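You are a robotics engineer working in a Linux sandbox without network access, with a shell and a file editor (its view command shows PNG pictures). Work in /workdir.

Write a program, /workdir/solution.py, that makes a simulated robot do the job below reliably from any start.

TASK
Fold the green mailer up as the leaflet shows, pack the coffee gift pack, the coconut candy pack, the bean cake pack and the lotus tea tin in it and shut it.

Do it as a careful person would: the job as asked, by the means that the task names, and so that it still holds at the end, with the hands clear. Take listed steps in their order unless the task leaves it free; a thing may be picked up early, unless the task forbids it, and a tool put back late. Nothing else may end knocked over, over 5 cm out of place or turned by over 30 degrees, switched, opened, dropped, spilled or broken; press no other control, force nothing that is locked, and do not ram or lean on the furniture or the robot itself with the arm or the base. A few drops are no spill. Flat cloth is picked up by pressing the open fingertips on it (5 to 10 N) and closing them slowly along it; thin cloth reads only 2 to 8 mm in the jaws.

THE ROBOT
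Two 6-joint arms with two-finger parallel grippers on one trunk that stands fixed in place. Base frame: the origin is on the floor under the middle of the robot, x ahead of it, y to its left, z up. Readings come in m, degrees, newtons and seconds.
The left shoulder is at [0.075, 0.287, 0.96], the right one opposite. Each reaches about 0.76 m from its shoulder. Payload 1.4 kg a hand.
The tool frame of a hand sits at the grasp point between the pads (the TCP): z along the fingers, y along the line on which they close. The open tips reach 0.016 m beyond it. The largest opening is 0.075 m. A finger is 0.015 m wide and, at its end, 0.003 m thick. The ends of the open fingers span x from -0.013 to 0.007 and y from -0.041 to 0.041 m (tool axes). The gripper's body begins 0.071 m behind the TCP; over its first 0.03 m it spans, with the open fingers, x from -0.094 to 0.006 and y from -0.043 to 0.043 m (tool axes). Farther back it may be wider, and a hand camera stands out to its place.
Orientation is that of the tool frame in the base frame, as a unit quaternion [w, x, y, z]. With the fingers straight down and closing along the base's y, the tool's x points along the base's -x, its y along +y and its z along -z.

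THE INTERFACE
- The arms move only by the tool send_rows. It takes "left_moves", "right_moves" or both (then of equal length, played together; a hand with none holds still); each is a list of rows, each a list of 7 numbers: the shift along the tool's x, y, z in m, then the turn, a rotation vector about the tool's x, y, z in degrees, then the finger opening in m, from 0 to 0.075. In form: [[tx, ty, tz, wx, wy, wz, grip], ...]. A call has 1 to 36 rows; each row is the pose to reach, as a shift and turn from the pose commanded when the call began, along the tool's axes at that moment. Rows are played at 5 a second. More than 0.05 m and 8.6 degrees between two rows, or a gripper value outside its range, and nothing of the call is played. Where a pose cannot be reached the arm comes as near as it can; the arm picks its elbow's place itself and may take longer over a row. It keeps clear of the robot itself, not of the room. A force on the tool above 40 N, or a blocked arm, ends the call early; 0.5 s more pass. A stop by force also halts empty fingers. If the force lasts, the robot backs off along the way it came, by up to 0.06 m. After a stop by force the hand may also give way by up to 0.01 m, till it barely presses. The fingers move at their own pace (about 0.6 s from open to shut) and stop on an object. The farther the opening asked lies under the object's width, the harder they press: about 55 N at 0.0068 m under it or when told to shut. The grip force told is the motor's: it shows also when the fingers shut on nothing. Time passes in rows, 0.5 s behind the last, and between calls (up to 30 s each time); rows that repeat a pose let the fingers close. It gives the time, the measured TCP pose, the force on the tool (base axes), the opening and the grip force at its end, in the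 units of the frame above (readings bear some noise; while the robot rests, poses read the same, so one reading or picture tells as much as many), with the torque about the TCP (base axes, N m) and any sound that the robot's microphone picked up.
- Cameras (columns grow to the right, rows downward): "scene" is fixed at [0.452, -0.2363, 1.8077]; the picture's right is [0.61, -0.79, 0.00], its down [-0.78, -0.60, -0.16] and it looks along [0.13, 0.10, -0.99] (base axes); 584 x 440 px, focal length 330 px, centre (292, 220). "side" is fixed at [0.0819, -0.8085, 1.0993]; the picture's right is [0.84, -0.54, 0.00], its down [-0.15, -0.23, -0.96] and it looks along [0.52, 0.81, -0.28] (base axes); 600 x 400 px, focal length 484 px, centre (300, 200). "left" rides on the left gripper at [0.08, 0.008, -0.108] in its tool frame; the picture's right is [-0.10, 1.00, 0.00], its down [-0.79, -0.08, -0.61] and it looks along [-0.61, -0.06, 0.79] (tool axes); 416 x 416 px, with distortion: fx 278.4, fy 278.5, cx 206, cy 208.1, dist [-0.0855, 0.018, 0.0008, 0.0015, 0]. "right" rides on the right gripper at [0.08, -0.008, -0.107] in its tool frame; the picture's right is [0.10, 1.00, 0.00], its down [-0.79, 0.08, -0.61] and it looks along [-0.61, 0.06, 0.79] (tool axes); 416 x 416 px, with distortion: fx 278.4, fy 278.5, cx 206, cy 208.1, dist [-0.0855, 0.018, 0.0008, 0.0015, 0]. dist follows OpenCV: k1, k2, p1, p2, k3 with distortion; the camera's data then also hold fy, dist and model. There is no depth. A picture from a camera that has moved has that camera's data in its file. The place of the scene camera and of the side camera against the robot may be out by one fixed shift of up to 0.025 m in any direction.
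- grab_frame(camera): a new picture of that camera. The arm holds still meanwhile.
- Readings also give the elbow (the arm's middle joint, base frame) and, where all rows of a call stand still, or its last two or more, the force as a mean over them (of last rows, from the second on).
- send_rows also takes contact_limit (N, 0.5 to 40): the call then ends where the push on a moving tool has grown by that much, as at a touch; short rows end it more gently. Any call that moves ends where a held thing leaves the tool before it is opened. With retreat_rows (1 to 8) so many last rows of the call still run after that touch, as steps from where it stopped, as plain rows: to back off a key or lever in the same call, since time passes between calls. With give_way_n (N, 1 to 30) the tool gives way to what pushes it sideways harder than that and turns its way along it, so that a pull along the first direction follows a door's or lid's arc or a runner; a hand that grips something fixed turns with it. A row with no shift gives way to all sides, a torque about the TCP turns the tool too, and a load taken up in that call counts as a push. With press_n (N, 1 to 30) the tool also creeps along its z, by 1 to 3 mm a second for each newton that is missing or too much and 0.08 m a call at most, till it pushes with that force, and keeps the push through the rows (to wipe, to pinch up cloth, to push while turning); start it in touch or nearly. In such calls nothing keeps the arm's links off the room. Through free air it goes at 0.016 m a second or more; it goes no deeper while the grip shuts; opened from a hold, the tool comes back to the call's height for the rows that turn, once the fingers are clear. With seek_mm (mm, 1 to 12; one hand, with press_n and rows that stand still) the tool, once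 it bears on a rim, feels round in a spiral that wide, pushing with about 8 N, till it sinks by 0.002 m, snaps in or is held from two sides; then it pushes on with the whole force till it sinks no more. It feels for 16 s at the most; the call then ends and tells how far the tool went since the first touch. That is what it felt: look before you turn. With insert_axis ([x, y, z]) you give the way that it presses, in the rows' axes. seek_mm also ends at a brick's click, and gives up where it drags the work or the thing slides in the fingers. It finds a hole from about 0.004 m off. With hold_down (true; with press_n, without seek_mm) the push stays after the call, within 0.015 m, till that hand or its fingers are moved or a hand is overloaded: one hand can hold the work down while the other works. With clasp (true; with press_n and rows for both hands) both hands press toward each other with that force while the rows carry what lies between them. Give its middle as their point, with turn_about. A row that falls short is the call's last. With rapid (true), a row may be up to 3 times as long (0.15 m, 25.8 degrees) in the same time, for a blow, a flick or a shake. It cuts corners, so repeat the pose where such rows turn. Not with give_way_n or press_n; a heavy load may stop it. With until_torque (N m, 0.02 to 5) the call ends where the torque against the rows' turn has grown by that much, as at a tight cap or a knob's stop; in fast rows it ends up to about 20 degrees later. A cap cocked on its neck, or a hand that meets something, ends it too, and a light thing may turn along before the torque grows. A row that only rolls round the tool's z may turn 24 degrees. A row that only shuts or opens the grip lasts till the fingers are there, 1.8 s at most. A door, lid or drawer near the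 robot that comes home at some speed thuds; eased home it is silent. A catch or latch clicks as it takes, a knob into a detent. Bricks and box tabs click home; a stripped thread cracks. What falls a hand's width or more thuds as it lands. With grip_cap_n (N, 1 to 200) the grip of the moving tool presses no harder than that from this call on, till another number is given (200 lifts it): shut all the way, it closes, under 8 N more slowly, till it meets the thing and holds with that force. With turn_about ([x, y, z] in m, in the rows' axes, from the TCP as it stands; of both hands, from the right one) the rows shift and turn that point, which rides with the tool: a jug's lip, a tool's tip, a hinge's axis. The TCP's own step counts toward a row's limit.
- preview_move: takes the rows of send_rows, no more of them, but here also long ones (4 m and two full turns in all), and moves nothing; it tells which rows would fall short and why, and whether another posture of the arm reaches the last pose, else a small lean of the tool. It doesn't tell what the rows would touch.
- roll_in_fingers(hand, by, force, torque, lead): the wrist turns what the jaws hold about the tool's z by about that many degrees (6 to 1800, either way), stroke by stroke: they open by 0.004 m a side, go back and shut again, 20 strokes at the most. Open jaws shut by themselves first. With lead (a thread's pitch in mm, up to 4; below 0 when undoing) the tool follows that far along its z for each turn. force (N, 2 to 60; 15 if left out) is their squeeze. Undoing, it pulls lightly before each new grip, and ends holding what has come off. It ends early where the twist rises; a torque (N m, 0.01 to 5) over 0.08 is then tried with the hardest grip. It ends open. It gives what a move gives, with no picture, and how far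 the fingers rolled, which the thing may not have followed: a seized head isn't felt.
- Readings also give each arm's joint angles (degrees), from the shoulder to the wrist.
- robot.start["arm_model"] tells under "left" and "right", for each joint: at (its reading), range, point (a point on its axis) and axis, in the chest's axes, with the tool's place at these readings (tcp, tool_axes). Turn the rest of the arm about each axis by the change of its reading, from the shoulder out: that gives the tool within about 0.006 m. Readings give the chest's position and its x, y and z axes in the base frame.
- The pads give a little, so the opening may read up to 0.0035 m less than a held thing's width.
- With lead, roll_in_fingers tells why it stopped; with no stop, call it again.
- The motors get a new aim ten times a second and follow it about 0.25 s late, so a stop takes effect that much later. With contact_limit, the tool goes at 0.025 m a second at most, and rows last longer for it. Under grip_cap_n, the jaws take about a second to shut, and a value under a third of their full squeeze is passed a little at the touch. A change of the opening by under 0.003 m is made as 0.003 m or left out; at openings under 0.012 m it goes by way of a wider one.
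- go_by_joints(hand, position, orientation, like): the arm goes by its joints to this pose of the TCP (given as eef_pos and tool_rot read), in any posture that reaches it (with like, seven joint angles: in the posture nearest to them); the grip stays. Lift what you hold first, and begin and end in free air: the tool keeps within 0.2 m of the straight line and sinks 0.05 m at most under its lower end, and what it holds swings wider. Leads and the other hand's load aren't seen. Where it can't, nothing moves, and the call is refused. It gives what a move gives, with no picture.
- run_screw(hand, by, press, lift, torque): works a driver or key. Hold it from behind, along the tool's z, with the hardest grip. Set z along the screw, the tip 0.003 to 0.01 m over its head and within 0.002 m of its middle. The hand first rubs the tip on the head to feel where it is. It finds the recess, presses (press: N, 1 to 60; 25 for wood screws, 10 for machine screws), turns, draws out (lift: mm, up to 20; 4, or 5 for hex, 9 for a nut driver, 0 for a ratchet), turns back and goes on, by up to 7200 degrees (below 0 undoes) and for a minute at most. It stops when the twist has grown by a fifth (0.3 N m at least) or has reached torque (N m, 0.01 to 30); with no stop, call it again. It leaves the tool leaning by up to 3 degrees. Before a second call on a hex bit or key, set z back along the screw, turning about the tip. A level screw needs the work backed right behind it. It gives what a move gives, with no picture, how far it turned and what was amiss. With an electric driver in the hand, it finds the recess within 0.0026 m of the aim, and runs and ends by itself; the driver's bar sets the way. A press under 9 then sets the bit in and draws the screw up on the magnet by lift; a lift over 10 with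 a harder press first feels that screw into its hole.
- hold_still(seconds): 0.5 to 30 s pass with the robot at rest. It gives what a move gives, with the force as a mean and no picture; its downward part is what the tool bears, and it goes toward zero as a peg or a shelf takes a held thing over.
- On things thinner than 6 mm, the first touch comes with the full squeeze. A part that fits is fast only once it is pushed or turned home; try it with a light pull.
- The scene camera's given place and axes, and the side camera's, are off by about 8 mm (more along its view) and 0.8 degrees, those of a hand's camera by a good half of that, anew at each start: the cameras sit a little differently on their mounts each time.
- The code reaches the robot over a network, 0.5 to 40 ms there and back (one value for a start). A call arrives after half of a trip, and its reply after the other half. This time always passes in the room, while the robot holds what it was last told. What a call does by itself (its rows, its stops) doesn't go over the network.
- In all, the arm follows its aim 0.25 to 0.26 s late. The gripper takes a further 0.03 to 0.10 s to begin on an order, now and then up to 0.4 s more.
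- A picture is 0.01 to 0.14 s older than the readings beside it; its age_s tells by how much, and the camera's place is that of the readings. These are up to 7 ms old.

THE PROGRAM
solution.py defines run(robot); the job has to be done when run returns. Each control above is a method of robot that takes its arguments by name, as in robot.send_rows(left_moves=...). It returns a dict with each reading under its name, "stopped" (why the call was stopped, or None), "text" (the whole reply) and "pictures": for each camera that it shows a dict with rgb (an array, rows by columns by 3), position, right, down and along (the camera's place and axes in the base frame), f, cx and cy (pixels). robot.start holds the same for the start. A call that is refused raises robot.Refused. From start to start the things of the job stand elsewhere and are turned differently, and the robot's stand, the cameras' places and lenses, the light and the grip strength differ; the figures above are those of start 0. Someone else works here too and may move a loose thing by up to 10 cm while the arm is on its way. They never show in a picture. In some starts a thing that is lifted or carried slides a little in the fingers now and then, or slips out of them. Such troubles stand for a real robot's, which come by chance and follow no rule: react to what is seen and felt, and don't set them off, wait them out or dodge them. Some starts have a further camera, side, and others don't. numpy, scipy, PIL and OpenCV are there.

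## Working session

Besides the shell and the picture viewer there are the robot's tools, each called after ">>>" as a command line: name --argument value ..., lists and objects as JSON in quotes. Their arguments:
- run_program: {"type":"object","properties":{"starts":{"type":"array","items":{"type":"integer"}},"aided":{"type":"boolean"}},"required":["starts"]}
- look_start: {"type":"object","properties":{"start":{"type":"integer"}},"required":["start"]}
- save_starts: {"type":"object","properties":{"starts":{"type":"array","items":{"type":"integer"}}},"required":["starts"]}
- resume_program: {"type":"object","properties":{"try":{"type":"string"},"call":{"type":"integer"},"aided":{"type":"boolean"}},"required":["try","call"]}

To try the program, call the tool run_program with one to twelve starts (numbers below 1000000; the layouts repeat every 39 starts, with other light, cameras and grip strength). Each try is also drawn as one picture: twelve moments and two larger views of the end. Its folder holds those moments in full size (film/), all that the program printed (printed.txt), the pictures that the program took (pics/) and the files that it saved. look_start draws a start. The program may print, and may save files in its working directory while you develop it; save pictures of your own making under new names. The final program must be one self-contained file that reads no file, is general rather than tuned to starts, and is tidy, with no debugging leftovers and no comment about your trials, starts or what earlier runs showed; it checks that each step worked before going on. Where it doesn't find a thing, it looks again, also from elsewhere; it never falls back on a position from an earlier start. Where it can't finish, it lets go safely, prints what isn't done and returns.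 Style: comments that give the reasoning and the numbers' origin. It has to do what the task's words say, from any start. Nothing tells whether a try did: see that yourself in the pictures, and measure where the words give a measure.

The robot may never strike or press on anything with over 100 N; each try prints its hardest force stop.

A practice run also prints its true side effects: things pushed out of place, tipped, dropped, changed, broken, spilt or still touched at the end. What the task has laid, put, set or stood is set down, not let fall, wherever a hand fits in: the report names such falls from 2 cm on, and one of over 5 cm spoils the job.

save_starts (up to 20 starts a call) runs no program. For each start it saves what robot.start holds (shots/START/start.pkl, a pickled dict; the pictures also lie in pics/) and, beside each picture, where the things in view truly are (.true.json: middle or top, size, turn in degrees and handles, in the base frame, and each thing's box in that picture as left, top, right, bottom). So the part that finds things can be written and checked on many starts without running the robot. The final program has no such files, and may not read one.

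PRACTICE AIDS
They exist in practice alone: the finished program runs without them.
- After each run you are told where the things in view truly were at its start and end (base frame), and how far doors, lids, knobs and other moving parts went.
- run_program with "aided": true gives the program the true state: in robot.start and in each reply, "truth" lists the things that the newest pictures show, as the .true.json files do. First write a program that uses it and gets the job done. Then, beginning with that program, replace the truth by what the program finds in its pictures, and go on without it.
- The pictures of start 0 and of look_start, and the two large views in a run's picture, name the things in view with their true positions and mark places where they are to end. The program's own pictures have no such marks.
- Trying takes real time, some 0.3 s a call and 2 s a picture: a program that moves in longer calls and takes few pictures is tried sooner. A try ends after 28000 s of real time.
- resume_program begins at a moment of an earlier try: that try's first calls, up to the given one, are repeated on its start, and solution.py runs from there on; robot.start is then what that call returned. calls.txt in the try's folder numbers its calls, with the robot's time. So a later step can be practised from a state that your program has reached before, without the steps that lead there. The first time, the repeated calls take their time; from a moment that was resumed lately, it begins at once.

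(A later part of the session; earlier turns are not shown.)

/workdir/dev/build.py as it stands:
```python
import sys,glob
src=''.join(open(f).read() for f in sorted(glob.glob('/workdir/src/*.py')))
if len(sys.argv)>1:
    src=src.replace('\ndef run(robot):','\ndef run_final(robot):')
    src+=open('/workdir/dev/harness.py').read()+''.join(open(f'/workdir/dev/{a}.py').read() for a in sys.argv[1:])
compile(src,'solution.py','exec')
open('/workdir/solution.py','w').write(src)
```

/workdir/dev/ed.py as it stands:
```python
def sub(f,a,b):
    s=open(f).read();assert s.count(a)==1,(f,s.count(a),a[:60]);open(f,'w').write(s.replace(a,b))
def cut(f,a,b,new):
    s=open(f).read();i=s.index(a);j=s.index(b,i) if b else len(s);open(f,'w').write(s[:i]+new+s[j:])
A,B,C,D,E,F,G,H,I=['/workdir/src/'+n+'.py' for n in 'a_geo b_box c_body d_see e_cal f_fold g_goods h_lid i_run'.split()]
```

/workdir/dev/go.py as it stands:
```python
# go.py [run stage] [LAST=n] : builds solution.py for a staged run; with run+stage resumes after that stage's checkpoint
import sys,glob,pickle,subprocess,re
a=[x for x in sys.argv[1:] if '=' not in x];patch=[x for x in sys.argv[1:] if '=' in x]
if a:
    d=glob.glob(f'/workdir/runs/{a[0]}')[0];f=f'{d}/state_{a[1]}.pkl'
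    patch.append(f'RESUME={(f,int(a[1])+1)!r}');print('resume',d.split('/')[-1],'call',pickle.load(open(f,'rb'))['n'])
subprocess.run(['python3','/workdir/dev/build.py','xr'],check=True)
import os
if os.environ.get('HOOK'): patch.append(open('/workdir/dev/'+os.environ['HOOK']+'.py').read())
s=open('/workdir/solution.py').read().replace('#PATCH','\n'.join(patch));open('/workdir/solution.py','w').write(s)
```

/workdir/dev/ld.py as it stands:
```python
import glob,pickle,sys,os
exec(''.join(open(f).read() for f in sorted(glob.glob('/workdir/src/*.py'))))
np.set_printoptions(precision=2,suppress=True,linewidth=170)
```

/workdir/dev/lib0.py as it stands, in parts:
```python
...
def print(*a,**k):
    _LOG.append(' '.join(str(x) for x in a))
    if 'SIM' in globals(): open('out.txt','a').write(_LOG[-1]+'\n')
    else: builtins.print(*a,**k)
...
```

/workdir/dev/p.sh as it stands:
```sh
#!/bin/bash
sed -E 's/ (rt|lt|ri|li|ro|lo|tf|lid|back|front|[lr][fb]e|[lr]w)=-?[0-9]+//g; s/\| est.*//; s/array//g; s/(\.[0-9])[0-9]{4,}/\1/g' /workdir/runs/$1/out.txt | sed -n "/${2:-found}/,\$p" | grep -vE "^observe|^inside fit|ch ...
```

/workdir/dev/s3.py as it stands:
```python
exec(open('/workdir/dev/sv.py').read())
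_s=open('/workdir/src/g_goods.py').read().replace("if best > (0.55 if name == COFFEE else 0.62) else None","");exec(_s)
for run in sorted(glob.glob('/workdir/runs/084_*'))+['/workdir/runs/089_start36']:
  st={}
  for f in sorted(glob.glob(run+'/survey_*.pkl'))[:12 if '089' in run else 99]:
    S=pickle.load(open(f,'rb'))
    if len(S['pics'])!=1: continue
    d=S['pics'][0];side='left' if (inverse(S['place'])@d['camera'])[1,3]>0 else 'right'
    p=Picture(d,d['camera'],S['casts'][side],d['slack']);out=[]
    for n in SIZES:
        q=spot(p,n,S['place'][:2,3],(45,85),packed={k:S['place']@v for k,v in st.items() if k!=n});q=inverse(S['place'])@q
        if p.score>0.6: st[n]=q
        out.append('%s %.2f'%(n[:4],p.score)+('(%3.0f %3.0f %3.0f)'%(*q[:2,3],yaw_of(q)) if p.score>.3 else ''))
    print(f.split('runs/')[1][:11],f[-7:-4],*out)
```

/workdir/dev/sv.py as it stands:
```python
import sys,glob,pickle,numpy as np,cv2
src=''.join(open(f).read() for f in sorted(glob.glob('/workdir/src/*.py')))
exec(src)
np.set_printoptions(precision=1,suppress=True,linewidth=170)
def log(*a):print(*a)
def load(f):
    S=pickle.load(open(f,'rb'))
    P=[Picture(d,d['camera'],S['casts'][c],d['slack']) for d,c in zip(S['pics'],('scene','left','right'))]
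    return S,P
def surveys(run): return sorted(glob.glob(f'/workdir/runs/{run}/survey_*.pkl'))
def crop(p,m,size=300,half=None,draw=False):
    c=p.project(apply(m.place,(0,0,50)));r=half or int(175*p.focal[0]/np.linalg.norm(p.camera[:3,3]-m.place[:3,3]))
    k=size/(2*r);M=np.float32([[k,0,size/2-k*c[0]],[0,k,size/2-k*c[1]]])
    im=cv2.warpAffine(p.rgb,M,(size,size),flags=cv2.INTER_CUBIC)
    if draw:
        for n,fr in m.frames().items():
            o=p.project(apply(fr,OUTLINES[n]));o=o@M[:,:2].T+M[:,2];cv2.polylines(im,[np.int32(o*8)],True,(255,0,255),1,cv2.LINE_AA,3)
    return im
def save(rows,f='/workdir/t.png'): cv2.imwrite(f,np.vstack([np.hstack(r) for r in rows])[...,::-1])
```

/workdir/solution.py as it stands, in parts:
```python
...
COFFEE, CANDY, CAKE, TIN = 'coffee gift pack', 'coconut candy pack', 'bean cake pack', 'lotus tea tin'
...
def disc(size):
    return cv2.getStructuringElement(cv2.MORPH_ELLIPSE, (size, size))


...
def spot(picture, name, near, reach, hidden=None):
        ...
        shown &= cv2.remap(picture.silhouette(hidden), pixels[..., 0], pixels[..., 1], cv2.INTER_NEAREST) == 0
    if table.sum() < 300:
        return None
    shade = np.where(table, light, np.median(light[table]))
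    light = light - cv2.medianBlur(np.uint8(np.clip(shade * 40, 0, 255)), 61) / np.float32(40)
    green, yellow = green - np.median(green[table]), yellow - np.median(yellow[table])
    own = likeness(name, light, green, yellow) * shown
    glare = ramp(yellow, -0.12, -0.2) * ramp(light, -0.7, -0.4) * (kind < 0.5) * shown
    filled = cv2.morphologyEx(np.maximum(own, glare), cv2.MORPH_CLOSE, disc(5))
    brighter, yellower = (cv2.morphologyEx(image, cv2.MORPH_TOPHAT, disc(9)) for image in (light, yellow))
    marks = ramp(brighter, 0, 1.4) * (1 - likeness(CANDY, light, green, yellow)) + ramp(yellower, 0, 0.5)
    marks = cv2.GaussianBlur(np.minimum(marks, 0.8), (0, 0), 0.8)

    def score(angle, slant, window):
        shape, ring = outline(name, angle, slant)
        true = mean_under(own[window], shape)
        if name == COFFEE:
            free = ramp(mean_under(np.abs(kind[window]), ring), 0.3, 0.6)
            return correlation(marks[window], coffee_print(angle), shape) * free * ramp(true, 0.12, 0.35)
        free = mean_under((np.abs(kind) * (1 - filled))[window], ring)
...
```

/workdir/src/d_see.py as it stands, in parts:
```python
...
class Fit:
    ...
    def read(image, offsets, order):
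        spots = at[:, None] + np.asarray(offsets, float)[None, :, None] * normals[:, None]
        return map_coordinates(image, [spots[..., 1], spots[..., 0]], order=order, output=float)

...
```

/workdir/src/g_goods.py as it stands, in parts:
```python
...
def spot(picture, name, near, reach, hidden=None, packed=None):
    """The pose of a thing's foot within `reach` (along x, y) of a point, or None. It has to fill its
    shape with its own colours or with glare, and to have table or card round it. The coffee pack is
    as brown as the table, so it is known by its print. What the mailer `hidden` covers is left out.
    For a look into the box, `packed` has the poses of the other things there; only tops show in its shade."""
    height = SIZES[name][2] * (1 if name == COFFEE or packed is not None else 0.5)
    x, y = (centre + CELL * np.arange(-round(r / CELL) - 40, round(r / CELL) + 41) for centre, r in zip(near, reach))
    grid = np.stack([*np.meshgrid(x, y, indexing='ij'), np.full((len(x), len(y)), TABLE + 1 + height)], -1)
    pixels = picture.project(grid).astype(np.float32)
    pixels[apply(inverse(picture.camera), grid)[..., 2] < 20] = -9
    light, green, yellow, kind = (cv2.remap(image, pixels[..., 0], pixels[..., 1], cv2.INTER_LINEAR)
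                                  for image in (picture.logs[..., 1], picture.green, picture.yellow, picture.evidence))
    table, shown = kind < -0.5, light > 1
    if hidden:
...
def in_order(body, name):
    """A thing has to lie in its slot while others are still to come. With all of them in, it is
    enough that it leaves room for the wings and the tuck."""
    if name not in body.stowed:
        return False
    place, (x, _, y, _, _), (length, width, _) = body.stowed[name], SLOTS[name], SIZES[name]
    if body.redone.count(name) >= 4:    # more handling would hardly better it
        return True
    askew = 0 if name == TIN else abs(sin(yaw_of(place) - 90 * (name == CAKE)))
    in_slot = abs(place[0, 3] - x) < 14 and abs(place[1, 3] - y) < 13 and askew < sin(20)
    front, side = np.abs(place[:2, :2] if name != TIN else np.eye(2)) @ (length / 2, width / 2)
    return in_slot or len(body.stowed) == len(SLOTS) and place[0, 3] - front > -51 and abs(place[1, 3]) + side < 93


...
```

```bash
cd /workdir && python3 - <<'E'
exec(open('/workdir/dev/ed.py').read())
sub(G,"(1 if name == COFFEE or packed is not None else 0.5)","(1 if name == COFFEE else 0.5 if packed is None else 0.7)")
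sub(G,"has the poses of the other things there; only tops show in its shade.","has the poses of the other things there; their sides lie in shade.")
sub(G,"cv2.MORPH_CLOSE, disc(5))\n    ground","cv2.MORPH_CLOSE, disc(5))\n    if name == TIN and packed is not None:      # its label, inside the rim, is as green as the card\n        filled = np.maximum(filled, cv2.morphologyEx(own, cv2.MORPH_CLOSE, disc(17)))\n    ground")
sub(G,"if best > (0.55 if name == COFFEE else 0.62) else None","if best > (0.55 if name == COFFEE or packed else 0.62) else None")
E
sed -i 's/(0.55 if name == COFFEE else 0.62)/(0.55 if name == COFFEE or packed else 0.62)/; s/p.score>0.6:/p.score>0.55:/' dev/s3.py; python3 dev/s3.py | grep "bean 0.[6-9]" | cut -c1-16,39-
```

```text
084_start14 443  coco 0.77(  4 -64  10) bean 0.85(-20   0 -92) lotu 0.46(-20 -16  -0)
084_start14 465  coco 0.74(  4 -64  -4) bean 0.76(-20  -2 -92) lotu 0.74( 22  -2  -0)
084_start17 357  coco 0.66(  4 -66  11) bean 0.85(-22   1 -90) lotu 0.28
084_start17 379  coco 0.65(  6 -66 -10) bean 0.85(-22   1 -90) lotu 0.71( 28  -3  -2)
084_start20 383  coco 0.59(  3 -64  14) bean 0.85(-20   2 -93) lotu 0.21
084_start20 401  coco 0.58(  1 -66  16) bean 0.86(-24   1 -93) lotu 0.13
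084_start20 423  coco 0.55(  3 -70   5) bean 0.70(-22   2 -93) lotu 0.82( 20  -6  -1)
084_start27 369  coco 0.71(  4 -64  11) bean 0.83(-24   3 -90) lotu 0.25
084_start27 391  coco 0.58(  4 -70  -1) bean 0.73(-22   1 -94) lotu 0.76( 22  -5  -2)
084_start27 407  coco 0.79( 18 -61  18) bean 0.94(-22   2 -91) lotu 0.95( 23   1 -12)
084_start36 330  coco 0.77( -2 -66   9) bean 0.85(-22   3 -90) lotu 0.11
084_start36 352  coco 0.75(  0 -64   4) bean 0.71(-22   3 -90) lotu 0.75( 20  -5  -2)
089_start36 421  coco 0.94(  8 -60   7) bean 0.78(-36  44 -90) lotu 0.00
089_start36 441  coco 0.94(  6 -60   7) bean 0.72(-33  29 -88) lotu 0.00
089_start36 461  coco 0.94(  5 -60   6) bean 0.87(-32  11 -95) lotu 0.01
089_start36 477  coco 0.91(  9 -59   6) bean 0.86(-29  14 -93) lotu 0.00
089_start36 493  coco 0.93(  9 -60   6) bean 0.87(-27  13 -95) lotu 0.00
089_start36 535  coco 0.81(  7 -60   6) bean 0.72(-28  11 -94) lotu 0.82( 10  -8  -2)
```

```bash
cd /workdir && sed -i 's/body.redone.count(name) >= 4/body.redone.count(name) >= 3/' src/g_goods.py && python3 dev/go.py && cp -r src src_090
```

```text
(no output)
```

>>> run_program --starts '[51,40,42,44,45,47]' --aided true

```text
start 51: the program ran to its end; ended at 847 s after 508 calls; force stops 0; side effects: none; picture: runs/090_start51/film.png
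truly, at the start (base frame, m): green mailer middle [0.43, 0.1, 0.721], turned -78.0 degrees; coffee gift pack middle [0.446, 0.392, 0.731], turned -90.0 degrees; green mailer inside top [0.433, 0.101, 0.723], turned -78.0 degrees; coconut candy pack middle [0.454, -0.227, 0.729], turned -120.0 degrees; bean cake pack middle [0.555, 0.367, 0.729], turned -82.0 degrees; lotus tea tin middle [0.534, -0.264, 0.73], turned -8.0 degrees; green mailer left front ear middle [0.321, 0.204, 0.721], turned to -0.0 degrees (shut 90.0, open 0.0); green mailer right front ear middle [0.374, -0.04, 0.721], turned to -0.0 degrees (shut 90.0, open 0.0); green mailer left outer wall middle [0.401, 0.229, 0.721], turned to -0.0 degrees (shut 90.0, open 0.0); green mailer left wall top middle [0.394, 0.261, 0.721], turned to 0.0 degrees (shut 90.0, open 0.0); green mailer left inner wall middle [0.387, 0.292, 0.721], turned to 0.0 degrees (shut 90.0, open 0.0); green mailer front wall middle [0.346, 0.082, 0.721], turned to 0.0 degrees (shut 90.0, open 0.0); green mailer right wall top middle [0.465, -0.061, 0.721], turned to 0.0 degrees (shut 90.0, open 0.0); green mailer right outer wall middle [0.458, -0.029, 0.721], turned to -0.0 degrees (shut 90.0, open 0.0); green mailer right inner wall middle [0.472, -0.092, 0.721], turned to 0.0 degrees (shut 90.0, open 0.0); green mailer left back ear middle [0.485, 0.24, 0.721], turned to 0.0 degrees (shut 90.0, open 0.0)
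truly, at the end (base frame, m): green mailer middle [0.38, 0.001, 0.721], turned -91.0 degrees; coffee gift pack middle [0.386, 0.059, 0.734], turned 176.0 degrees; green mailer inside top [0.384, 0.001, 0.723], turned -91.0 degrees; coconut candy pack middle [0.384, -0.062, 0.732], turned -176.0 degrees; bean cake pack middle [0.36, -0.002, 0.732], turned -90.0 degrees; lotus tea tin middle [0.406, -0.003, 0.733], turned -8.0 degrees; green mailer right wall top middle [0.378, -0.099, 0.78], turned to 80.7 degrees (shut 90.0, open 0.0); green mailer left wall top middle [0.381, 0.101, 0.78], turned to 81.0 degrees (shut 90.0, open 0.0); green mailer right front ear middle [0.346, -0.099, 0.75], turned to 89.5 degrees (shut 90.0, open 0.0); green mailer left front ear middle [0.349, 0.101, 0.75], turned to 89.5 degrees (shut 90.0, open 0.0); green mailer right lid wing middle [0.379, -0.091, 0.756], turned to 89.5 degrees (shut 90.0, open 0.0); green mailer right outer wall middle [0.378, -0.103, 0.751], turned to 89.6 degrees (shut 90.0, open 0.0); green mailer right inner wall middle [0.378, -0.096, 0.752], turned to 98.5 degrees (shut 90.0, open 0.0); green mailer left lid wing middle [0.381, 0.093, 0.756], turned to 89.0 degrees (shut 90.0, open 0.0); green mailer left outer wall middle [0.381, 0.104, 0.751], turned to 89.6 degrees (shut 90.0, open 0.0); green mailer left inner wall middle [0.381, 0.097, 0.752], turned to 98.2 degrees (shut 90.0, open 0.0)
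truly, parts that move: green mailer left front ear turns from 90 (shut) to 0 (open) degrees: -0 at the start, -28.9 to 168.2 on the way, 89.5 at the end; green mailer right front ear turns from 90 (shut) to 0 (open) degrees: -0 at the start, -12 to 167.8 on the way, 89.5 at the end; green mailer left outer wall turns from 90 (shut) to 0 (open) degrees: -0 at the start, -0 to 90.6 on the way, 89.6 at the end; green mailer left wall top turns from 90 (shut) to 0 (open) degrees: 0 at the start, 0 to 98.1 on the way, 81 at the end; green mailer left inner wall turns from 90 (shut) to 0 (open) degrees: 0 at the start, 0 to 109.5 on the way, 98.2 at the end; green mailer front wall turns from 90 (shut) to 0 (open) degrees: 0 at the start, 0 to 150 on the way, 89.1 at the end; green mailer right wall top turns from 90 (shut) to 0 (open) degrees: 0 at the start, 0 to 98.2 on the way, 80.7 at the end; green mailer right outer wall turns from 90 (shut) to 0 (open) degrees: -0 at the start, -0 to 90.5 on the way, 89.6 at the end

start 40: the program ran to its end; ended at 816 s after 494 calls; force stops 0; side effects: none; picture: runs/090_start40/film.png
truly, at the start (base frame, m): green mailer middle [0.431, -0.09, 0.721], turned -93.0 degrees; coffee gift pack middle [0.371, 0.289, 0.731], turned -93.0 degrees; green mailer inside top [0.435, -0.09, 0.723], turned -93.0 degrees; coconut candy pack middle [0.366, -0.375, 0.729], turned -93.0 degrees; bean cake pack middle [0.48, 0.282, 0.729], turned -80.0 degrees; lotus tea tin middle [0.476, -0.377, 0.73], turned 9.0 degrees; green mailer left front ear middle [0.352, 0.038, 0.721], turned to -0.0 degrees (shut 90.0, open 0.0); green mailer left wall top middle [0.438, 0.075, 0.721], turned to 0.0 degrees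 (shut 90.0, open 0.0); green mailer left inner wall middle [0.44, 0.106, 0.721], turned to 0.0 degrees (shut 90.0, open 0.0); green mailer left outer wall middle [0.437, 0.042, 0.721], turned to -0.0 degrees (shut 90.0, open 0.0); green mailer front wall middle [0.345, -0.086, 0.721], turned to 0.0 degrees (shut 90.0, open 0.0); green mailer right front ear middle [0.341, -0.211, 0.721], turned to -0.0 degrees (shut 90.0, open 0.0); green mailer left back ear middle [0.52, 0.031, 0.721], turned to 0.0 degrees (shut 90.0, open 0.0); green mailer right outer wall middle [0.424, -0.223, 0.721], turned to -0.0 degrees (shut 90.0, open 0.0); green mailer right wall top middle [0.423, -0.255, 0.721], turned to 0.0 degrees (shut 90.0, open 0.0); green mailer right inner wall middle [0.422, -0.287, 0.721], turned to 0.0 degrees (shut 90.0, open 0.0)
truly, at the end (base frame, m): green mailer middle [0.384, -0.002, 0.721], turned -93.0 degrees; coffee gift pack middle [0.396, 0.058, 0.734], turned 173.0 degrees; green mailer inside top [0.388, -0.002, 0.723], turned -93.0 degrees; coconut candy pack middle [0.386, -0.066, 0.732], turned -1.0 degrees; bean cake pack middle [0.368, -0.002, 0.732], turned -93.0 degrees; lotus tea tin middle [0.411, -0.006, 0.733], turned 7.0 degrees; green mailer right wall top middle [0.378, -0.102, 0.78], turned to 85.2 degrees (shut 90.0, open 0.0); green mailer left wall top middle [0.39, 0.098, 0.78], turned to 87.2 degrees (shut 90.0, open 0.0); green mailer right front ear middle [0.346, -0.1, 0.75], turned to 89.5 degrees (shut 90.0, open 0.0); green mailer left front ear middle [0.358, 0.1, 0.75], turned to 89.5 degrees (shut 90.0, open 0.0); green mailer right lid wing middle [0.378, -0.094, 0.756], turned to 90.5 degrees (shut 90.0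, open 0.0); green mailer right outer wall middle [0.377, -0.106, 0.751], turned to 89.5 degrees (shut 90.0, open 0.0); green mailer right inner wall middle [0.378, -0.098, 0.752], turned to 94.1 degrees (shut 90.0, open 0.0); green mailer left lid wing middle [0.389, 0.09, 0.756], turned to 89.0 degrees (shut 90.0, open 0.0); green mailer left outer wall middle [0.39, 0.101, 0.751], turned to 89.5 degrees (shut 90.0, open 0.0); green mailer left inner wall middle [0.389, 0.094, 0.751], turned to 92.1 degrees (shut 90.0, open 0.0)
truly, parts that move: green mailer left front ear turns from 90 (shut) to 0 (open) degrees: -0 at the start, -10.8 to 168.6 on the way, 89.5 at the end; green mailer left wall top turns from 90 (shut) to 0 (open) degrees: 0 at the start, 0 to 98.6 on the way, 87.2 at the end; green mailer left inner wall turns from 90 (shut) to 0 (open) degrees: 0 at the start, 0 to 119.2 on the way, 92.1 at the end; green mailer left outer wall turns from 90 (shut) to 0 (open) degrees: -0 at the start, -0 to 90.6 on the way, 89.5 at the end; green mailer front wall turns from 90 (shut) to 0 (open) degrees: 0 at the start, 0 to 149.2 on the way, 89.1 at the end; green mailer right front ear turns from 90 (shut) to 0 (open) degrees: -0 at the start, -27.3 to 169.5 on the way, 89.5 at the end; green mailer left back ear turns from 90 (shut) to 0 (open) degrees: 0 at the start, -21.9 to 167.9 on the way, 89.5 at the end; green mailer right outer wall turns from 90 (shut) to 0 (open) degrees: -0 at the start, -0 to 90.5 on the way, 89.5 at the end

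start 42: the program ran to its end; ended at 904 s after 553 calls; force stops 0; side effects: none; picture: runs/090_start42/film.png
truly, at the start (base frame, m): green mailer middle [0.4, -0.066, 0.721], turned -57.0 degrees; coffee gift pack middle [0.357, 0.245, 0.731], turned -86.0 degrees; green mailer inside top [0.404, -0.063, 0.723], turned -57.0 degrees; coconut candy pack middle [0.361, -0.402, 0.729], turned -97.0 degrees; bean cake pack middle [0.475, 0.266, 0.729], turned -64.0 degrees; lotus tea tin middle [0.506, -0.427, 0.73], turned 2.0 degrees; table chilli sauce bottle middle [0.32, -0.8, 0.821], turned -160.0 degrees; green mailer left front ear middle [0.262, -0.007, 0.721], turned to -0.0 degrees (shut 90.0, open 0.0); green mailer left wall top middle [0.31, 0.072, 0.721], turned to 0.0 degrees (shut 90.0, open 0.0); green mailer left outer wall middle [0.328, 0.045, 0.721], turned to -0.0 degrees (shut 90.0, open 0.0); green mailer left inner wall middle [0.293, 0.099, 0.721], turned to 0.0 degrees (shut 90.0, open 0.0); green mailer left back ear middle [0.403, 0.085, 0.721], turned to 0.0 degrees (shut 90.0, open 0.0); green mailer front wall middle [0.329, -0.112, 0.721], turned to 0.0 degrees (shut 90.0, open 0.0); green mailer back wall middle [0.472, -0.019, 0.721], turned to -0.0 degrees (shut 90.0, open 0.0); green mailer left lid wing middle [0.481, 0.122, 0.721], turned to 0.0 degrees (shut 90.0, open 0.0); green mailer lid middle [0.542, 0.027, 0.721], turned to -0.0 degrees (shut 90.0, open 0.0)
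truly, at the end (base frame, m): green mailer middle [0.376, -0.005, 0.721], turned -94.0 degrees; coffee gift pack middle [0.385, 0.054, 0.734], turned -8.0 degrees; green mailer inside top [0.38, -0.005, 0.723], turned -94.0 degrees; coconut candy pack middle [0.378, -0.07, 0.732], turned 0.0 degrees; bean cake pack middle [0.359, -0.006, 0.732], turned -92.0 degrees; lotus tea tin middle [0.405, -0.011, 0.733], turned 1.0 degrees; green mailer right wall top middle [0.368, -0.105, 0.78], turned to 80.3 degrees (shut 90.0, open 0.0); green mailer left wall top middle [0.383, 0.095, 0.78], turned to 80.7 degrees (shut 90.0, open 0.0); green mailer right front ear middle [0.336, -0.102, 0.75], turned to 89.5 degrees (shut 90.0, open 0.0); green mailer left front ear middle [0.351, 0.097, 0.75], turned to 89.5 degrees (shut 90.0, open 0.0); green mailer right lid wing middle [0.369, -0.097, 0.756], turned to 90.4 degrees (shut 90.0, open 0.0); green mailer right outer wall middle [0.368, -0.108, 0.751], turned to 89.6 degrees (shut 90.0, open 0.0); green mailer right inner wall middle [0.368, -0.101, 0.752], turned to 98.8 degrees (shut 90.0, open 0.0); green mailer left lid wing middle [0.383, 0.087, 0.756], turned to 89.0 degrees (shut 90.0, open 0.0); green mailer left outer wall middle [0.384, 0.098, 0.751], turned to 89.6 degrees (shut 90.0, open 0.0); green mailer left inner wall middle [0.383, 0.091, 0.752], turned to 98.5 degrees (shut 90.0, open 0.0)
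truly, parts that move: green mailer left front ear turns from 90 (shut) to 0 (open) degrees: -0 at the start, -12.1 to 166.5 on the way, 89.5 at the end; green mailer left wall top turns from 90 (shut) to 0 (open) degrees: 0 at the start, 0 to 98.7 on the way, 80.7 at the end; green mailer left outer wall turns from 90 (shut) to 0 (open) degrees: -0 at the start, -0 to 90.4 on the way, 89.6 at the end; green mailer left inner wall turns from 90 (shut) to 0 (open) degrees: 0 at the start, 0 to 119 on the way, 98.5 at the end; green mailer left back ear turns from 90 (shut) to 0 (open) degrees: 0 at the start, -21.4 to 163.1 on the way, 89.5 at the end; green mailer front wall turns from 90 (shut) to 0 (open) degrees: 0 at the start, 0 to 150 on the way, 89.1 at the end; green mailer back wall turns from 90 (shut) to 0 (open) degrees: -0 at the start, -0 to 145.9 on the way, 91.3 at the end; green mailer left lid wing turns from 90 (shut) to 0 (open) degrees: 0 at the start, -13.1 to 169.7 on the way, 89 at the end
Setback: the jaws missed the coffee gift pack.

start 44: the program ran to its end; ended at 1345 s after 862 calls; force stops 0; side effects: none; picture: runs/090_start44/film.png
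truly, at the start (base frame, m): green mailer middle [0.439, 0.023, 0.721], turned -64.0 degrees; coffee gift pack middle [0.327, 0.364, 0.731], turned -81.0 degrees; green mailer inside top [0.442, 0.025, 0.723], turned -64.0 degrees; coconut candy pack middle [0.353, -0.316, 0.729], turned -79.0 degrees; bean cake pack middle [0.47, 0.358, 0.729], turned -108.0 degrees; lotus tea tin middle [0.425, -0.31, 0.73], turned 7.0 degrees; green mailer left wall top middle [0.366, 0.171, 0.721], turned to 0.0 degrees (shut 90.0, open 0.0); green mailer left inner wall middle [0.352, 0.199, 0.721], turned to 0.0 degrees (shut 90.0, open 0.0); green mailer left outer wall middle [0.38, 0.142, 0.721], turned to -0.0 degrees (shut 90.0, open 0.0); green mailer left back ear middle [0.459, 0.172, 0.721], turned to 0.0 degrees (shut 90.0, open 0.0); green mailer left front ear middle [0.308, 0.098, 0.721], turned to -0.0 degrees (shut 90.0, open 0.0); green mailer left lid wing middle [0.542, 0.199, 0.721], turned to 0.0 degrees (shut 90.0, open 0.0); green mailer back wall middle [0.516, 0.06, 0.721], turned to -0.0 degrees (shut 90.0, open 0.0); green mailer front wall middle [0.362, -0.015, 0.721], turned to 0.0 degrees (shut 90.0, open 0.0); green mailer lid middle [0.591, 0.097, 0.721], turned to -0.0 degrees (shut 90.0, open 0.0); green mailer right front ear middle [0.418, -0.126, 0.721], turned to -0.0 degrees (shut 90.0, open 0.0)
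truly, at the end (base frame, m): green mailer middle [0.398, 0.007, 0.721], turned -93.0 degrees; coffee gift pack middle [0.327, 0.364, 0.731], turned -81.0 degrees; green mailer inside top [0.402, 0.006, 0.723], turned -93.0 degrees; coconut candy pack middle [0.401, -0.058, 0.732], turned 2.0 degrees; bean cake pack middle [0.412, 0.061, 0.732], turned 172.0 degrees; lotus tea tin middle [0.425, -0.31, 0.73], turned 7.0 degrees; green mailer tuck flap middle [0.46, 0.003, 0.915], turned to -1.1 degrees (shut 90.0, open 0.0); green mailer lid middle [0.457, 0.003, 0.834], turned to -1.2 degrees (shut 90.0, open 0.0); green mailer left lid wing middle [0.464, 0.116, 0.835], turned to -0.0 degrees (shut 90.0, open 0.0); green mailer left wall top middle [0.404, 0.107, 0.78], turned to 88.9 degrees (shut 90.0, open 0.0); green mailer left inner wall middle [0.404, 0.103, 0.751], turned to 90.4 degrees (shut 90.0, open 0.0); green mailer left front ear middle [0.372, 0.109, 0.75], turned to 89.5 degrees (shut 90.0, open 0.0); green mailer left outer wall middle [0.404, 0.11, 0.751], turned to 89.5 degrees (shut 90.0, open 0.0); green mailer front wall middle [0.341, 0.01, 0.75], turned to 89.2 degrees (shut 90.0, open 0.0); green mailer left back ear middle [0.436, 0.105, 0.75], turned to 89.5 degrees (shut 90.0, open 0.0); green mailer right lid wing middle [0.451, -0.11, 0.835], turned to -2.2 degrees (shut 90.0, open 0.0)
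truly, parts that move: green mailer left wall top turns from 90 (shut) to 0 (open) degrees: 0 at the start, 0 to 97.6 on the way, 88.9 at the end; green mailer left inner wall turns from 90 (shut) to 0 (open) degrees: 0 at the start, 0 to 119.3 on the way, 90.4 at the end; green mailer left outer wall turns from 90 (shut) to 0 (open) degrees: -0 at the start, -0 to 90.5 on the way, 89.5 at the end; green mailer left back ear turns from 90 (shut) to 0 (open) degrees: 0 at the start, -20 to 165.7 on the way, 89.5 at the end; green mailer left front ear turns from 90 (shut) to 0 (open) degrees: -0 at the start, -27.7 to 169.2 on the way, 89.5 at the end; green mailer left lid wing turns from 90 (shut) to 0 (open) degrees: 0 at the start, 0 to 0.2 on the way, -0 at the end; green mailer back wall turns from 90 (shut) to 0 (open) degrees: -0 at the start, -0 to 145.3 on the way, 89.2 at the end; green mailer front wall turns from 90 (shut) to 0 (open) degrees: 0 at the start, 0 to 149.3 on the way, 89.2 at the end
Setback: the bean cake pack is not to be seen.
Setback: the bean cake pack is not to be seen.
Setback: the bean cake pack is not to be seen.
Setback: the bean cake pack is not to be seen.
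Setback: the bean cake pack is not to be seen.
Setback: the bean cake pack is not to be seen.
Setback: the bean cake pack is not to be seen.
Setback: the bean cake pack is not to be seen.
Setback: the bean cake pack is not to be seen.
Setback: the bean cake pack is not to be seen.
Setback: the bean cake pack is not to be seen.
Setback: the bean cake pack is not to be seen.
Setback: the bean cake pack is not to be seen.
Setback: the bean cake pack is not to be seen.
Setback: the bean cake pack is not to be seen.
Setback: the bean cake pack is not to be seen.
Setback: the bean cake pack is not to be seen.
Setback: the bean cake pack is not to be seen.

start 45: the program ran to its end; ended at 827 s after 496 calls; force stops 0; side effects: none; picture: runs/090_start45/film.png
truly, at the start (base frame, m): green mailer middle [0.378, -0.056, 0.721], turned -90.0 degrees; coffee gift pack middle [0.311, 0.261, 0.731], turned -79.0 degrees; green mailer inside top [0.382, -0.056, 0.723], turned -90.0 degrees; coconut candy pack middle [0.326, -0.363, 0.729], turned -97.0 degrees; bean cake pack middle [0.433, 0.291, 0.729], turned -81.0 degrees; lotus tea tin middle [0.473, -0.378, 0.73], turned 17.0 degrees; green mailer right outer wall middle [0.378, -0.189, 0.721], turned to -0.0 degrees (shut 90.0, open 0.0); green mailer right wall top middle [0.378, -0.221, 0.721], turned to 0.0 degrees (shut 90.0, open 0.0); green mailer right front ear middle [0.294, -0.181, 0.721], turned to -0.0 degrees (shut 90.0, open 0.0); green mailer right inner wall middle [0.378, -0.253, 0.721], turned to 0.0 degrees (shut 90.0, open 0.0); green mailer right back ear middle [0.462, -0.181, 0.721], turned to 0.0 degrees (shut 90.0, open 0.0); green mailer front wall middle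 [0.293, -0.056, 0.721], turned to 0.0 degrees (shut 90.0, open 0.0); green mailer left front ear middle [0.293, 0.068, 0.721], turned to -0.0 degrees (shut 90.0, open 0.0); green mailer back wall middle [0.463, -0.056, 0.721], turned to -0.0 degrees (shut 90.0, open 0.0); green mailer left outer wall middle [0.378, 0.076, 0.721], turned to -0.0 degrees (shut 90.0, open 0.0); green mailer left wall top middle [0.378, 0.109, 0.721], turned to 0.0 degrees (shut 90.0, open 0.0)
truly, at the end (base frame, m): green mailer middle [0.386, 0.005, 0.721], turned -91.0 degrees; coffee gift pack middle [0.397, 0.065, 0.734], turned -7.0 degrees; green mailer inside top [0.39, 0.005, 0.723], turned -91.0 degrees; coconut candy pack middle [0.388, -0.059, 0.732], turned 1.0 degrees; bean cake pack middle [0.368, 0.005, 0.732], turned -91.0 degrees; lotus tea tin middle [0.413, 0.002, 0.733], turned 16.0 degrees; green mailer right wall top middle [0.385, -0.096, 0.78], turned to 81.7 degrees (shut 90.0, open 0.0); green mailer left wall top middle [0.387, 0.105, 0.78], turned to 88.4 degrees (shut 90.0, open 0.0); green mailer right front ear middle [0.353, -0.095, 0.75], turned to 89.5 degrees (shut 90.0, open 0.0); green mailer left front ear middle [0.355, 0.105, 0.75], turned to 89.5 degrees (shut 90.0, open 0.0); green mailer right lid wing middle [0.385, -0.087, 0.756], turned to 91.8 degrees (shut 90.0, open 0.0); green mailer left lid wing middle [0.387, 0.097, 0.756], turned to 88.9 degrees (shut 90.0, open 0.0); green mailer right outer wall middle [0.385, -0.099, 0.751], turned to 89.6 degrees (shut 90.0, open 0.0); green mailer right inner wall middle [0.385, -0.092, 0.752], turned to 97.6 degrees (shut 90.0, open 0.0); green mailer left outer wall middle [0.387, 0.108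, 0.751], turned to 89.5 degrees (shut 90.0, open 0.0); green mailer left inner wall middle [0.387, 0.101, 0.751], turned to 90.8 degrees (shut 90.0, open 0.0)
truly, parts that move: green mailer right outer wall turns from 90 (shut) to 0 (open) degrees: -0 at the start, -0 to 90.6 on the way, 89.6 at the end; green mailer right wall top turns from 90 (shut) to 0 (open) degrees: 0 at the start, 0 to 97.8 on the way, 81.7 at the end; green mailer right front ear turns from 90 (shut) to 0 (open) degrees: -0 at the start, -27.9 to 169.3 on the way, 89.5 at the end; green mailer right inner wall turns from 90 (shut) to 0 (open) degrees: 0 at the start, 0 to 113.2 on the way, 97.6 at the end; green mailer right back ear turns from 90 (shut) to 0 (open) degrees: 0 at the start, -21.9 to 167.6 on the way, 89.5 at the end; green mailer front wall turns from 90 (shut) to 0 (open) degrees: 0 at the start, 0 to 149.8 on the way, 89.1 at the end; green mailer left front ear turns from 90 (shut) to 0 (open) degrees: -0 at the start, -11.4 to 168.7 on the way, 89.5 at the end; green mailer back wall turns from 90 (shut) to 0 (open) degrees: -0 at the start, -0 to 146.1 on the way, 91.3 at the end

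start 47: the program ran to its end; ended at 833 s after 494 calls; force stops 0; side effects: none; picture: runs/090_start47/film.png
truly, at the start (base frame, m): green mailer middle [0.324, -0.031, 0.721], turned -98.0 degrees; coffee gift pack middle [0.264, 0.215, 0.731], turned -91.0 degrees; green mailer inside top [0.328, -0.031, 0.723], turned -98.0 degrees; coconut candy pack middle [0.26, -0.382, 0.729], turned -73.0 degrees; bean cake pack middle [0.401, 0.235, 0.729], turned -96.0 degrees; lotus tea tin middle [0.398, -0.409, 0.73], turned -1.0 degrees; green mailer left outer wall middle [0.344, 0.1, 0.721], turned to -0.0 degrees (shut 90.0, open 0.0); green mailer left wall top middle [0.349, 0.132, 0.721], turned to 0.0 degrees (shut 90.0, open 0.0); green mailer left front ear middle [0.26, 0.105, 0.721], turned to -0.0 degrees (shut 90.0, open 0.0); green mailer left back ear middle [0.426, 0.08, 0.721], turned to 0.0 degrees (shut 90.0, open 0.0); green mailer left inner wall middle [0.353, 0.164, 0.721], turned to 0.0 degrees (shut 90.0, open 0.0); green mailer front wall middle [0.24, -0.018, 0.721], turned to 0.0 degrees (shut 90.0, open 0.0); green mailer back wall middle [0.409, -0.043, 0.721], turned to -0.0 degrees (shut 90.0, open 0.0); green mailer right outer wall middle [0.305, -0.162, 0.721], turned to -0.0 degrees (shut 90.0, open 0.0); green mailer right wall top middle [0.3, -0.194, 0.721], turned to 0.0 degrees (shut 90.0, open 0.0); green mailer right inner wall middle [0.295, -0.225, 0.721], turned to 0.0 degrees (shut 90.0, open 0.0)
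truly, at the end (base frame, m): green mailer middle [0.384, 0.001, 0.721], turned -90.0 degrees; coffee gift pack middle [0.393, 0.057, 0.734], turned -5.0 degrees; green mailer inside top [0.388, 0.001, 0.723], turned -90.0 degrees; coconut candy pack middle [0.389, -0.065, 0.732], turned 0.0 degrees; bean cake pack middle [0.369, -0.005, 0.732], turned -92.0 degrees; lotus tea tin middle [0.408, -0.008, 0.733], turned 2.0 degrees; green mailer left wall top middle [0.385, 0.101, 0.78], turned to 83.7 degrees (shut 90.0, open 0.0); green mailer right wall top middle [0.383, -0.099, 0.78], turned to 81.8 degrees (shut 90.0, open 0.0); green mailer left front ear middle [0.353, 0.102, 0.75], turned to 89.5 degrees (shut 90.0, open 0.0); green mailer right front ear middle [0.351, -0.099, 0.75], turned to 89.5 degrees (shut 90.0, open 0.0); green mailer left lid wing middle [0.385, 0.091, 0.756], turned to 95.7 degrees (shut 90.0, open 0.0); green mailer left outer wall middle [0.385, 0.105, 0.751], turned to 89.6 degrees (shut 90.0, open 0.0); green mailer left inner wall middle [0.385, 0.098, 0.752], turned to 95.6 degrees (shut 90.0, open 0.0); green mailer right lid wing middle [0.384, -0.091, 0.756], turned to 90.2 degrees (shut 90.0, open 0.0); green mailer right outer wall middle [0.383, -0.102, 0.751], turned to 89.6 degrees (shut 90.0, open 0.0); green mailer right inner wall middle [0.383, -0.095, 0.752], turned to 97.4 degrees (shut 90.0, open 0.0)
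truly, parts that move: green mailer left outer wall turns from 90 (shut) to 0 (open) degrees: -0 at the start, -0 to 90.5 on the way, 89.6 at the end; green mailer left wall top turns from 90 (shut) to 0 (open) degrees: 0 at the start, 0 to 98.6 on the way, 83.7 at the end; green mailer left front ear turns from 90 (shut) to 0 (open) degrees: -0 at the start, -11.2 to 168.9 on the way, 89.5 at the end; green mailer left back ear turns from 90 (shut) to 0 (open) degrees: 0 at the start, -20.9 to 161.8 on the way, 89.5 at the end; green mailer left inner wall turns from 90 (shut) to 0 (open) degrees: 0 at the start, 0 to 109.4 on the way, 95.6 at the end; green mailer front wall turns from 90 (shut) to 0 (open) degrees: 0 at the start, 0 to 149.4 on the way, 89.1 at the end; green mailer back wall turns from 90 (shut) to 0 (open) degrees: -0 at the start, -0 to 145.7 on the way, 91.3 at the end; green mailer right outer wall turns from 90 (shut) to 0 (open) degrees: -0 at the start, -0 to 90.6 on the way, 89.6 at the end
```

```bash
cd /workdir && dev/p.sh 090_start44 found 14 170; dev/p.sh 090_start42 found 8 170; grep -n "found coffee" -B3 runs/090_start44/out.txt | head -5 | cut -c1-80; grep -E "^goods" runs/090_*/out.txt | sed 's/array//g' | cut -c1-190
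```

```text
found coffee gift pack [466. 362.] 72.0
seen coffee gift pack [456. 372.] -114 [-10.  10.] -6
302  503s grip 36.8 | | box(398 7 0 y-3 t0) 
308  516s set down | l[ 2 44  1] | bean(8 43 13 y4 t0) box(398 7 0 y-3 t0) 
313  523s pushed | l[ 9 33 12] | bean(11 55 12 y-4 t0) box(398 7 0 y-3 t0) 
  inside coffee gift pack 0.09 None
320  536s packed | l[-25  12 207] | bean(11 55 12 y-5 t0) box(398 7 0 y-3 t0) 
found coconut candy pack [ 368. -304.] -77.0
seen coconut candy pack [ 368. -304.] -77 [0. 0.] 0
328  551s grip 37.8 | r[ -32 -328   -1] | bean(11 55 12 y-5 t0) box(398 7 0 y-3 t0) 
334  565s set down | r[  4 -45   3] | coco(3 -47 13 y0 t1) bean(11 55 12 y-5 t0) box(398 7 0 y-3 t0) 
339  571s pushed | r[ 10 -39  12] | coco(6 -65 12 y5 t0) bean(11 55 12 y-5 t0) box(398 7 0 y-3 t0) 
  inside coffee gift pack 0.26 None
  inside coconut candy pack 0.74 (([  2.8, -64. ]), 6.0)
found coffee gift pack [362. 248.] -84.0
seen coffee gift pack [360. 250.] -82 [-2.  2.] 2
313  506s grip 0.9 | | box(398 -90 0 y0 t0) 
SETBACK the jaws missed the coffee gift pack
325  523s packed | l[-22  79 192] | box(398 -90 0 y0 t0) 
found coffee gift pack [302. 292.] -78.0
seen coffee gift pack [302. 292.] -78 [0. 0.] 0
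336  544s grip 41.7 | | box(398 -90 0 y0 t0) 
78-290  483s == side walls locked | l[-107  163  262] r[ -98 -162  264] | rw=-2 
79-   est {'lid': -1, 'left wing': 3}
80-checkpoint 3 call 290
81:found coffee gift pack [466. 362.] 72.0
runs/090_start40/out.txt:goods {'coff': ([368., 290.]), 'coco': ([ 366., -374.]), 'bean': ([478., 284.]), 'lotu': ([ 476., -376.])} 250.0 -341.0
runs/090_start42/out.txt:goods {'coff': ([362., 250.]), 'coco': ([ 370., -398.]), 'bean': ([482., 272.]), 'lotu': ([ 516., -422.])} 210.0 -365.0
runs/090_start44/out.txt:goods {'coff': ([466., 362.]), 'coco': ([ 368., -304.]), 'bean': ([460., 376.]), 'lotu': ([ 440., -296.])} 322.0 -271.0
runs/090_start45/out.txt:goods {'coff': None, 'coco': ([ 318., -372.]), 'bean': ([436., 284.]), 'lotu': ([ 466., -388.])} 256.0 -339.0
runs/090_start47/out.txt:goods {'coff': ([254., 218.]), 'coco': ([ 254., -382.]), 'bean': ([394., 236.]), 'lotu': ([ 392., -408.])} 178.0 -349.0
runs/090_start51/out.txt:goods {'coff': ([452., 388.]), 'coco': ([ 452., -228.]), 'bean': ([562., 364.]), 'lotu': ([ 532., -266.])} 336.0 -195.0
```

```bash
cd /workdir && ls runs/090_start44/pics | awk -F_ '$1>285 && $1<305' | grep png | tr '\n' ' '; python3 - <<'E'
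from PIL import Image
import glob
P='/workdir/runs/090_start44/pics/'
fs=[f for f in sorted(glob.glob(P+'*.png'))]
print(len(fs), [f[-14:] for f in fs[70:100]])
E
```

```text
289_scene.png 290_scene.png 292_scene.png 296_scene.png 300_scene.png 303_scene.png 291 ['/228_scene.png', '/235_scene.png', 's/237_left.png', '/239_right.png', '/240_scene.png', '/247_scene.png', '/249_scene.png', '/253_scene.png', '/254_scene.png', '/256_scene.png', '/260_scene.png', '/264_scene.png', '/267_scene.png', '/270_scene.png', '/278_scene.png', '/283_scene.png', '/285_scene.png', '/289_scene.png', '/290_scene.png', '/292_scene.png', '/296_scene.png', '/300_scene.png', '/303_scene.png', '/309_scene.png', 's/311_left.png', '/313_right.png', '/314_scene.png', '/316_scene.png', 's/318_left.png', 's/320_left.png']
```

```bash
cd /workdir && python3 - <<'E'
from PIL import Image
P='/workdir/runs/090_start44/pics/'
W=Image.new('RGB',(1000,440))
W.paste(Image.open(P+'316_scene.png').convert('RGB').crop((100,80,392,300)).resize((584,440),Image.LANCZOS),(0,0))
W.paste(Image.open(P+'318_left.png').convert('RGB'),(584,0))
W.save('/workdir/t.png')
E
ls dev/*.py | tr '\n' ' '; ls shots | wc -l
```

```text
dev/build.py dev/c1.py dev/c2.py dev/c3.py dev/c4.py dev/c5.py dev/colfit.py dev/colfit2.py dev/d1.py dev/d2.py dev/d3.py dev/d4.py dev/d5.py dev/des.py dev/drop.py dev/dry.py dev/e1.py dev/e10.py dev/e2.py dev/e3.py dev/e4.py dev/e5.py dev/e6.py dev/e7.py dev/e8.py dev/e9.py dev/ed.py dev/fake.py dev/final.py dev/flat.py dev/g1.py dev/g3.py dev/g4.py dev/g5.py dev/go.py dev/harness.py dev/kcal.py dev/ld.py dev/lib0.py dev/mk.py dev/mont.py dev/rect.py dev/s1.py dev/s2.py dev/s3.py dev/showavg.py dev/stiff.py dev/sv.py dev/t1.py dev/tips.py dev/v1.py dev/v2.py dev/v3.py dev/ws.py dev/x1.py dev/x10.py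 dev/x11.py dev/x12.py dev/x13.py dev/x14.py dev/x15.py dev/x16.py dev/x2.py dev/x3.py dev/x4.py dev/x5.py dev/x6.py dev/x7.py dev/x8.py dev/x9.py dev/xr.py 59
```

View /workdir/t.png

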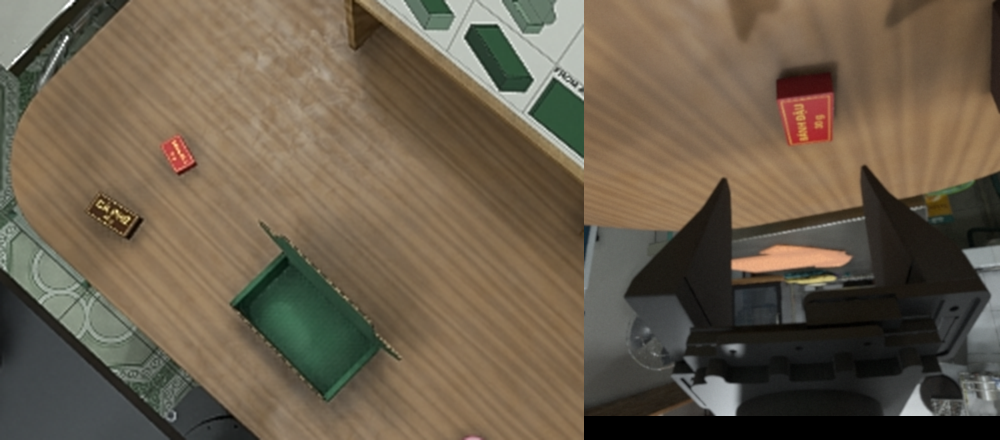

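```bash
cd /workdir && ls -t dev/g?.py; cat dev/g5.py; sed -n '/^class Picture/,/def project/p' src/d_see.py; sed -n '/def measure_cast\|def cast_of/,/^$/p' src/*.py | head -30; grep -n "casts" src/e_cal.py
```

```text
dev/go.py
dev/g5.py
dev/g4.py
dev/g3.py
dev/g1.py
# finder test on scene shots and on hand pictures of runs (truth = where things lay at the start)
exec(open('/workdir/dev/ld.py').read())
import json,time
from PIL import Image,ImageDraw
L=pickle.load(open('/workdir/dev/layouts.pkl','rb'))
names=[n for n in SIZES if n[:4] in (sys.argv[1] if len(sys.argv)>1 else 'coff coco bean lotu')]
def truth(s):
    f=f'/workdir/shots/{s}/pics/000_scene.true.json'
    if not os.path.exists(f): return {n:np.array(L[s%39][n]) for n in SIZES}
    T=json.load(open(f));T=T if isinstance(T,list) else T.get('things',T)
    return {n:np.array(L[s%39][n]) for n in SIZES}
cases=[]
for s in sorted(int(os.path.basename(d)) for d in glob.glob('/workdir/shots/*')):
    d=pickle.load(open(f'/workdir/shots/{s}/start.pkl','rb'))['pictures']['scene'];p=Picture(d,given_camera(d))
    p=Picture(d,given_camera(d),p.colour_cast());cases+=[('scene',f'{s}',p,n,truth(s)[n],(430,-30),(250,560)) for n in names]
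for r in sorted(glob.glob('/workdir/runs/0[89]*_start*')+glob.glob('/workdir/runs/077*')):
    s=int(r.split('start')[-1]);st=glob.glob(r+'/state_*.pkl')
    if not st: continue
    casts=pickle.load(open(st[0],'rb'))['rest']['casts'];count={}
    for f in sorted(glob.glob(r+'/pics/*_left.json')+glob.glob(r+'/pics/*_right.json')):
        d=json.load(open(f));cam=given_camera(d)
        for n in names:
            t=truth(s)[n];l=apply(inverse(cam),[*t[:2],735])
            if l[2]>60 and np.linalg.norm(l)<360 and abs(l[0]/l[2])<.45 and -.55<l[1]/l[2]<-.1 and count.get(n,0)<3 and int(os.path.basename(f)[:3])>60:
                count[n]=count.get(n,0)+1;d['rgb']=np.array(Image.open(f[:-5]+'.png').convert('RGB'))
                cases.append(('hand',r[-12:-6].strip('/s')+' %d '%s+os.path.basename(f)[:3],Picture(d,cam,casts[f.split('_')[-1][:-5]]),n,t,t[:2],(130,130)))
def hidden(p,n,t):
    T=on_table(*t[:2],0);g=np.array([(x,y,15) for x in range(-24,25,6) for y in range(-24,25,6)]);u=p.project(apply(T,g)).round().astype(int)
    u=np.clip(u,0,np.array(p.green.shape[::-1])-1);return ((np.abs(p.green[u[:,1],u[:,0]])<.07)&((p.logs[u[:,1],u[:,0],1]<4.6)|(n in(COFFEE,CAKE)))&(np.abs(p.yellow[u[:,1],u[:,0]])<.1)).mean()>.15
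absent=[c for c in cases if c[0]=='scene' and hidden(c[2],c[3],c[4])]
cases=[c for c in cases if c[0]=='hand' or not hidden(c[2],c[3],c[4])]
R={};bad=[]
for kind,tag,p,n,t,near,reach in cases:
    p.score=0;T=spot(p,n,near,reach);e=np.hypot(*(T[:2,3]-t[:2])) if T is not None else -1
    R.setdefault((kind,n),[]).append((p.score,e,(yaw_of(T)-t[2]+90)%180-90 if T is not None else 0))
    if e<0 or e>60:
        cx,cy=p.project([*(t[:2] if e<0 else T[:2,3]),735]).round().astype(int);h=25 if kind=='scene' else 90
        im=Image.fromarray(p.rgb).crop((cx-h,cy-h,cx+h,cy+h)).resize((120,120));ImageDraw.Draw(im).text((1,1),'%s\n%s %.2f%s'%(tag,n[:4],p.score,' F' if e>0 else ''),fill=(0,255,255));bad.append(im)
for k,a in R.items():
    a=np.array(a);ok=(a[:,1]>=0)&(a[:,1]<60)
    print(k,ok.sum(),'of',len(a),'false',(a[:,1]>=60).sum(),'score',np.sort(a[ok,0])[[0,min(1,ok.sum()-1),ok.sum()//2]],'ang',np.percentile(a[ok,2],(0,50,100)),'miss',np.sort(a[~ok,0]))
W=Image.new('RGB',(1200,120*(len(bad)//10+1)))
for i,im in enumerate(bad): W.paste(im,(i%10*120,i//10*120))
W.save('/workdir/v/m.png')

F={}
for kind,tag,p,n,t,near,reach in absent:
    p.score=0;T=spot(p,n,near,reach)
    F.setdefault(n,[]).append((round(float(p.score),2),tag,'-' if T is None else int(np.hypot(*(T[:2,3]-t[:2])))))
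for n,v in F.items(): print('hidden',n,sorted(v)[::-1][:9])
class Picture:
    def __init__(self, data, camera, cast=(0.0, 0.0, 0.0), slack=(0.0, 0.0)):
        self.camera, self.slack = camera, slack
        self.rgb = data['rgb']
        self.focal = np.array([data['f'], data.get('fy', data['f'])])
        self.centre = np.array([data['cx'], data['cy']])
        self.dist = np.array(data.get('dist', np.zeros(5)), float)
        # Ratios of colours do not change in shadow, and a colour cast only shifts their logarithms.
        # Measured log(G/R): card 0.41, table -0.22; log(G/B): 0.28 for both; the grey arms have 0.
        self.logs = np.log(cv2.GaussianBlur(self.rgb.astype(np.float32), (0, 0), 0.6) + 8) - np.float32(cast)
        self.green = self.logs[..., 1] - self.logs[..., 0]
        self.yellow = self.logs[..., 1] - self.logs[..., 2]
        card = (self.green > 0.22) & (self.yellow > 0.08) & (self.logs[..., 1] > 3.5)
        table = (self.green < -0.06) & (self.yellow > 0.12) & (self.logs[..., 1] > 3.7)
        self.evidence = card.astype(np.float32) - table

    def colour_cast(self):
        """What this camera adds to the logarithms of R, G and B, judged by the card's colour."""
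        inside = cv2.erode((self.evidence > 0).astype(np.uint8), np.ones((15, 15))) > 0
        return np.array([0.41 - np.median(self.green[inside]), 0.0, 0.28 - np.median(self.yellow[inside])])

    def project(self, points, camera=None):
70:            body.casts[side] = body.casts[side] + picture.colour_cast()
115:    body.casts['scene'] = picture.colour_cast()
```

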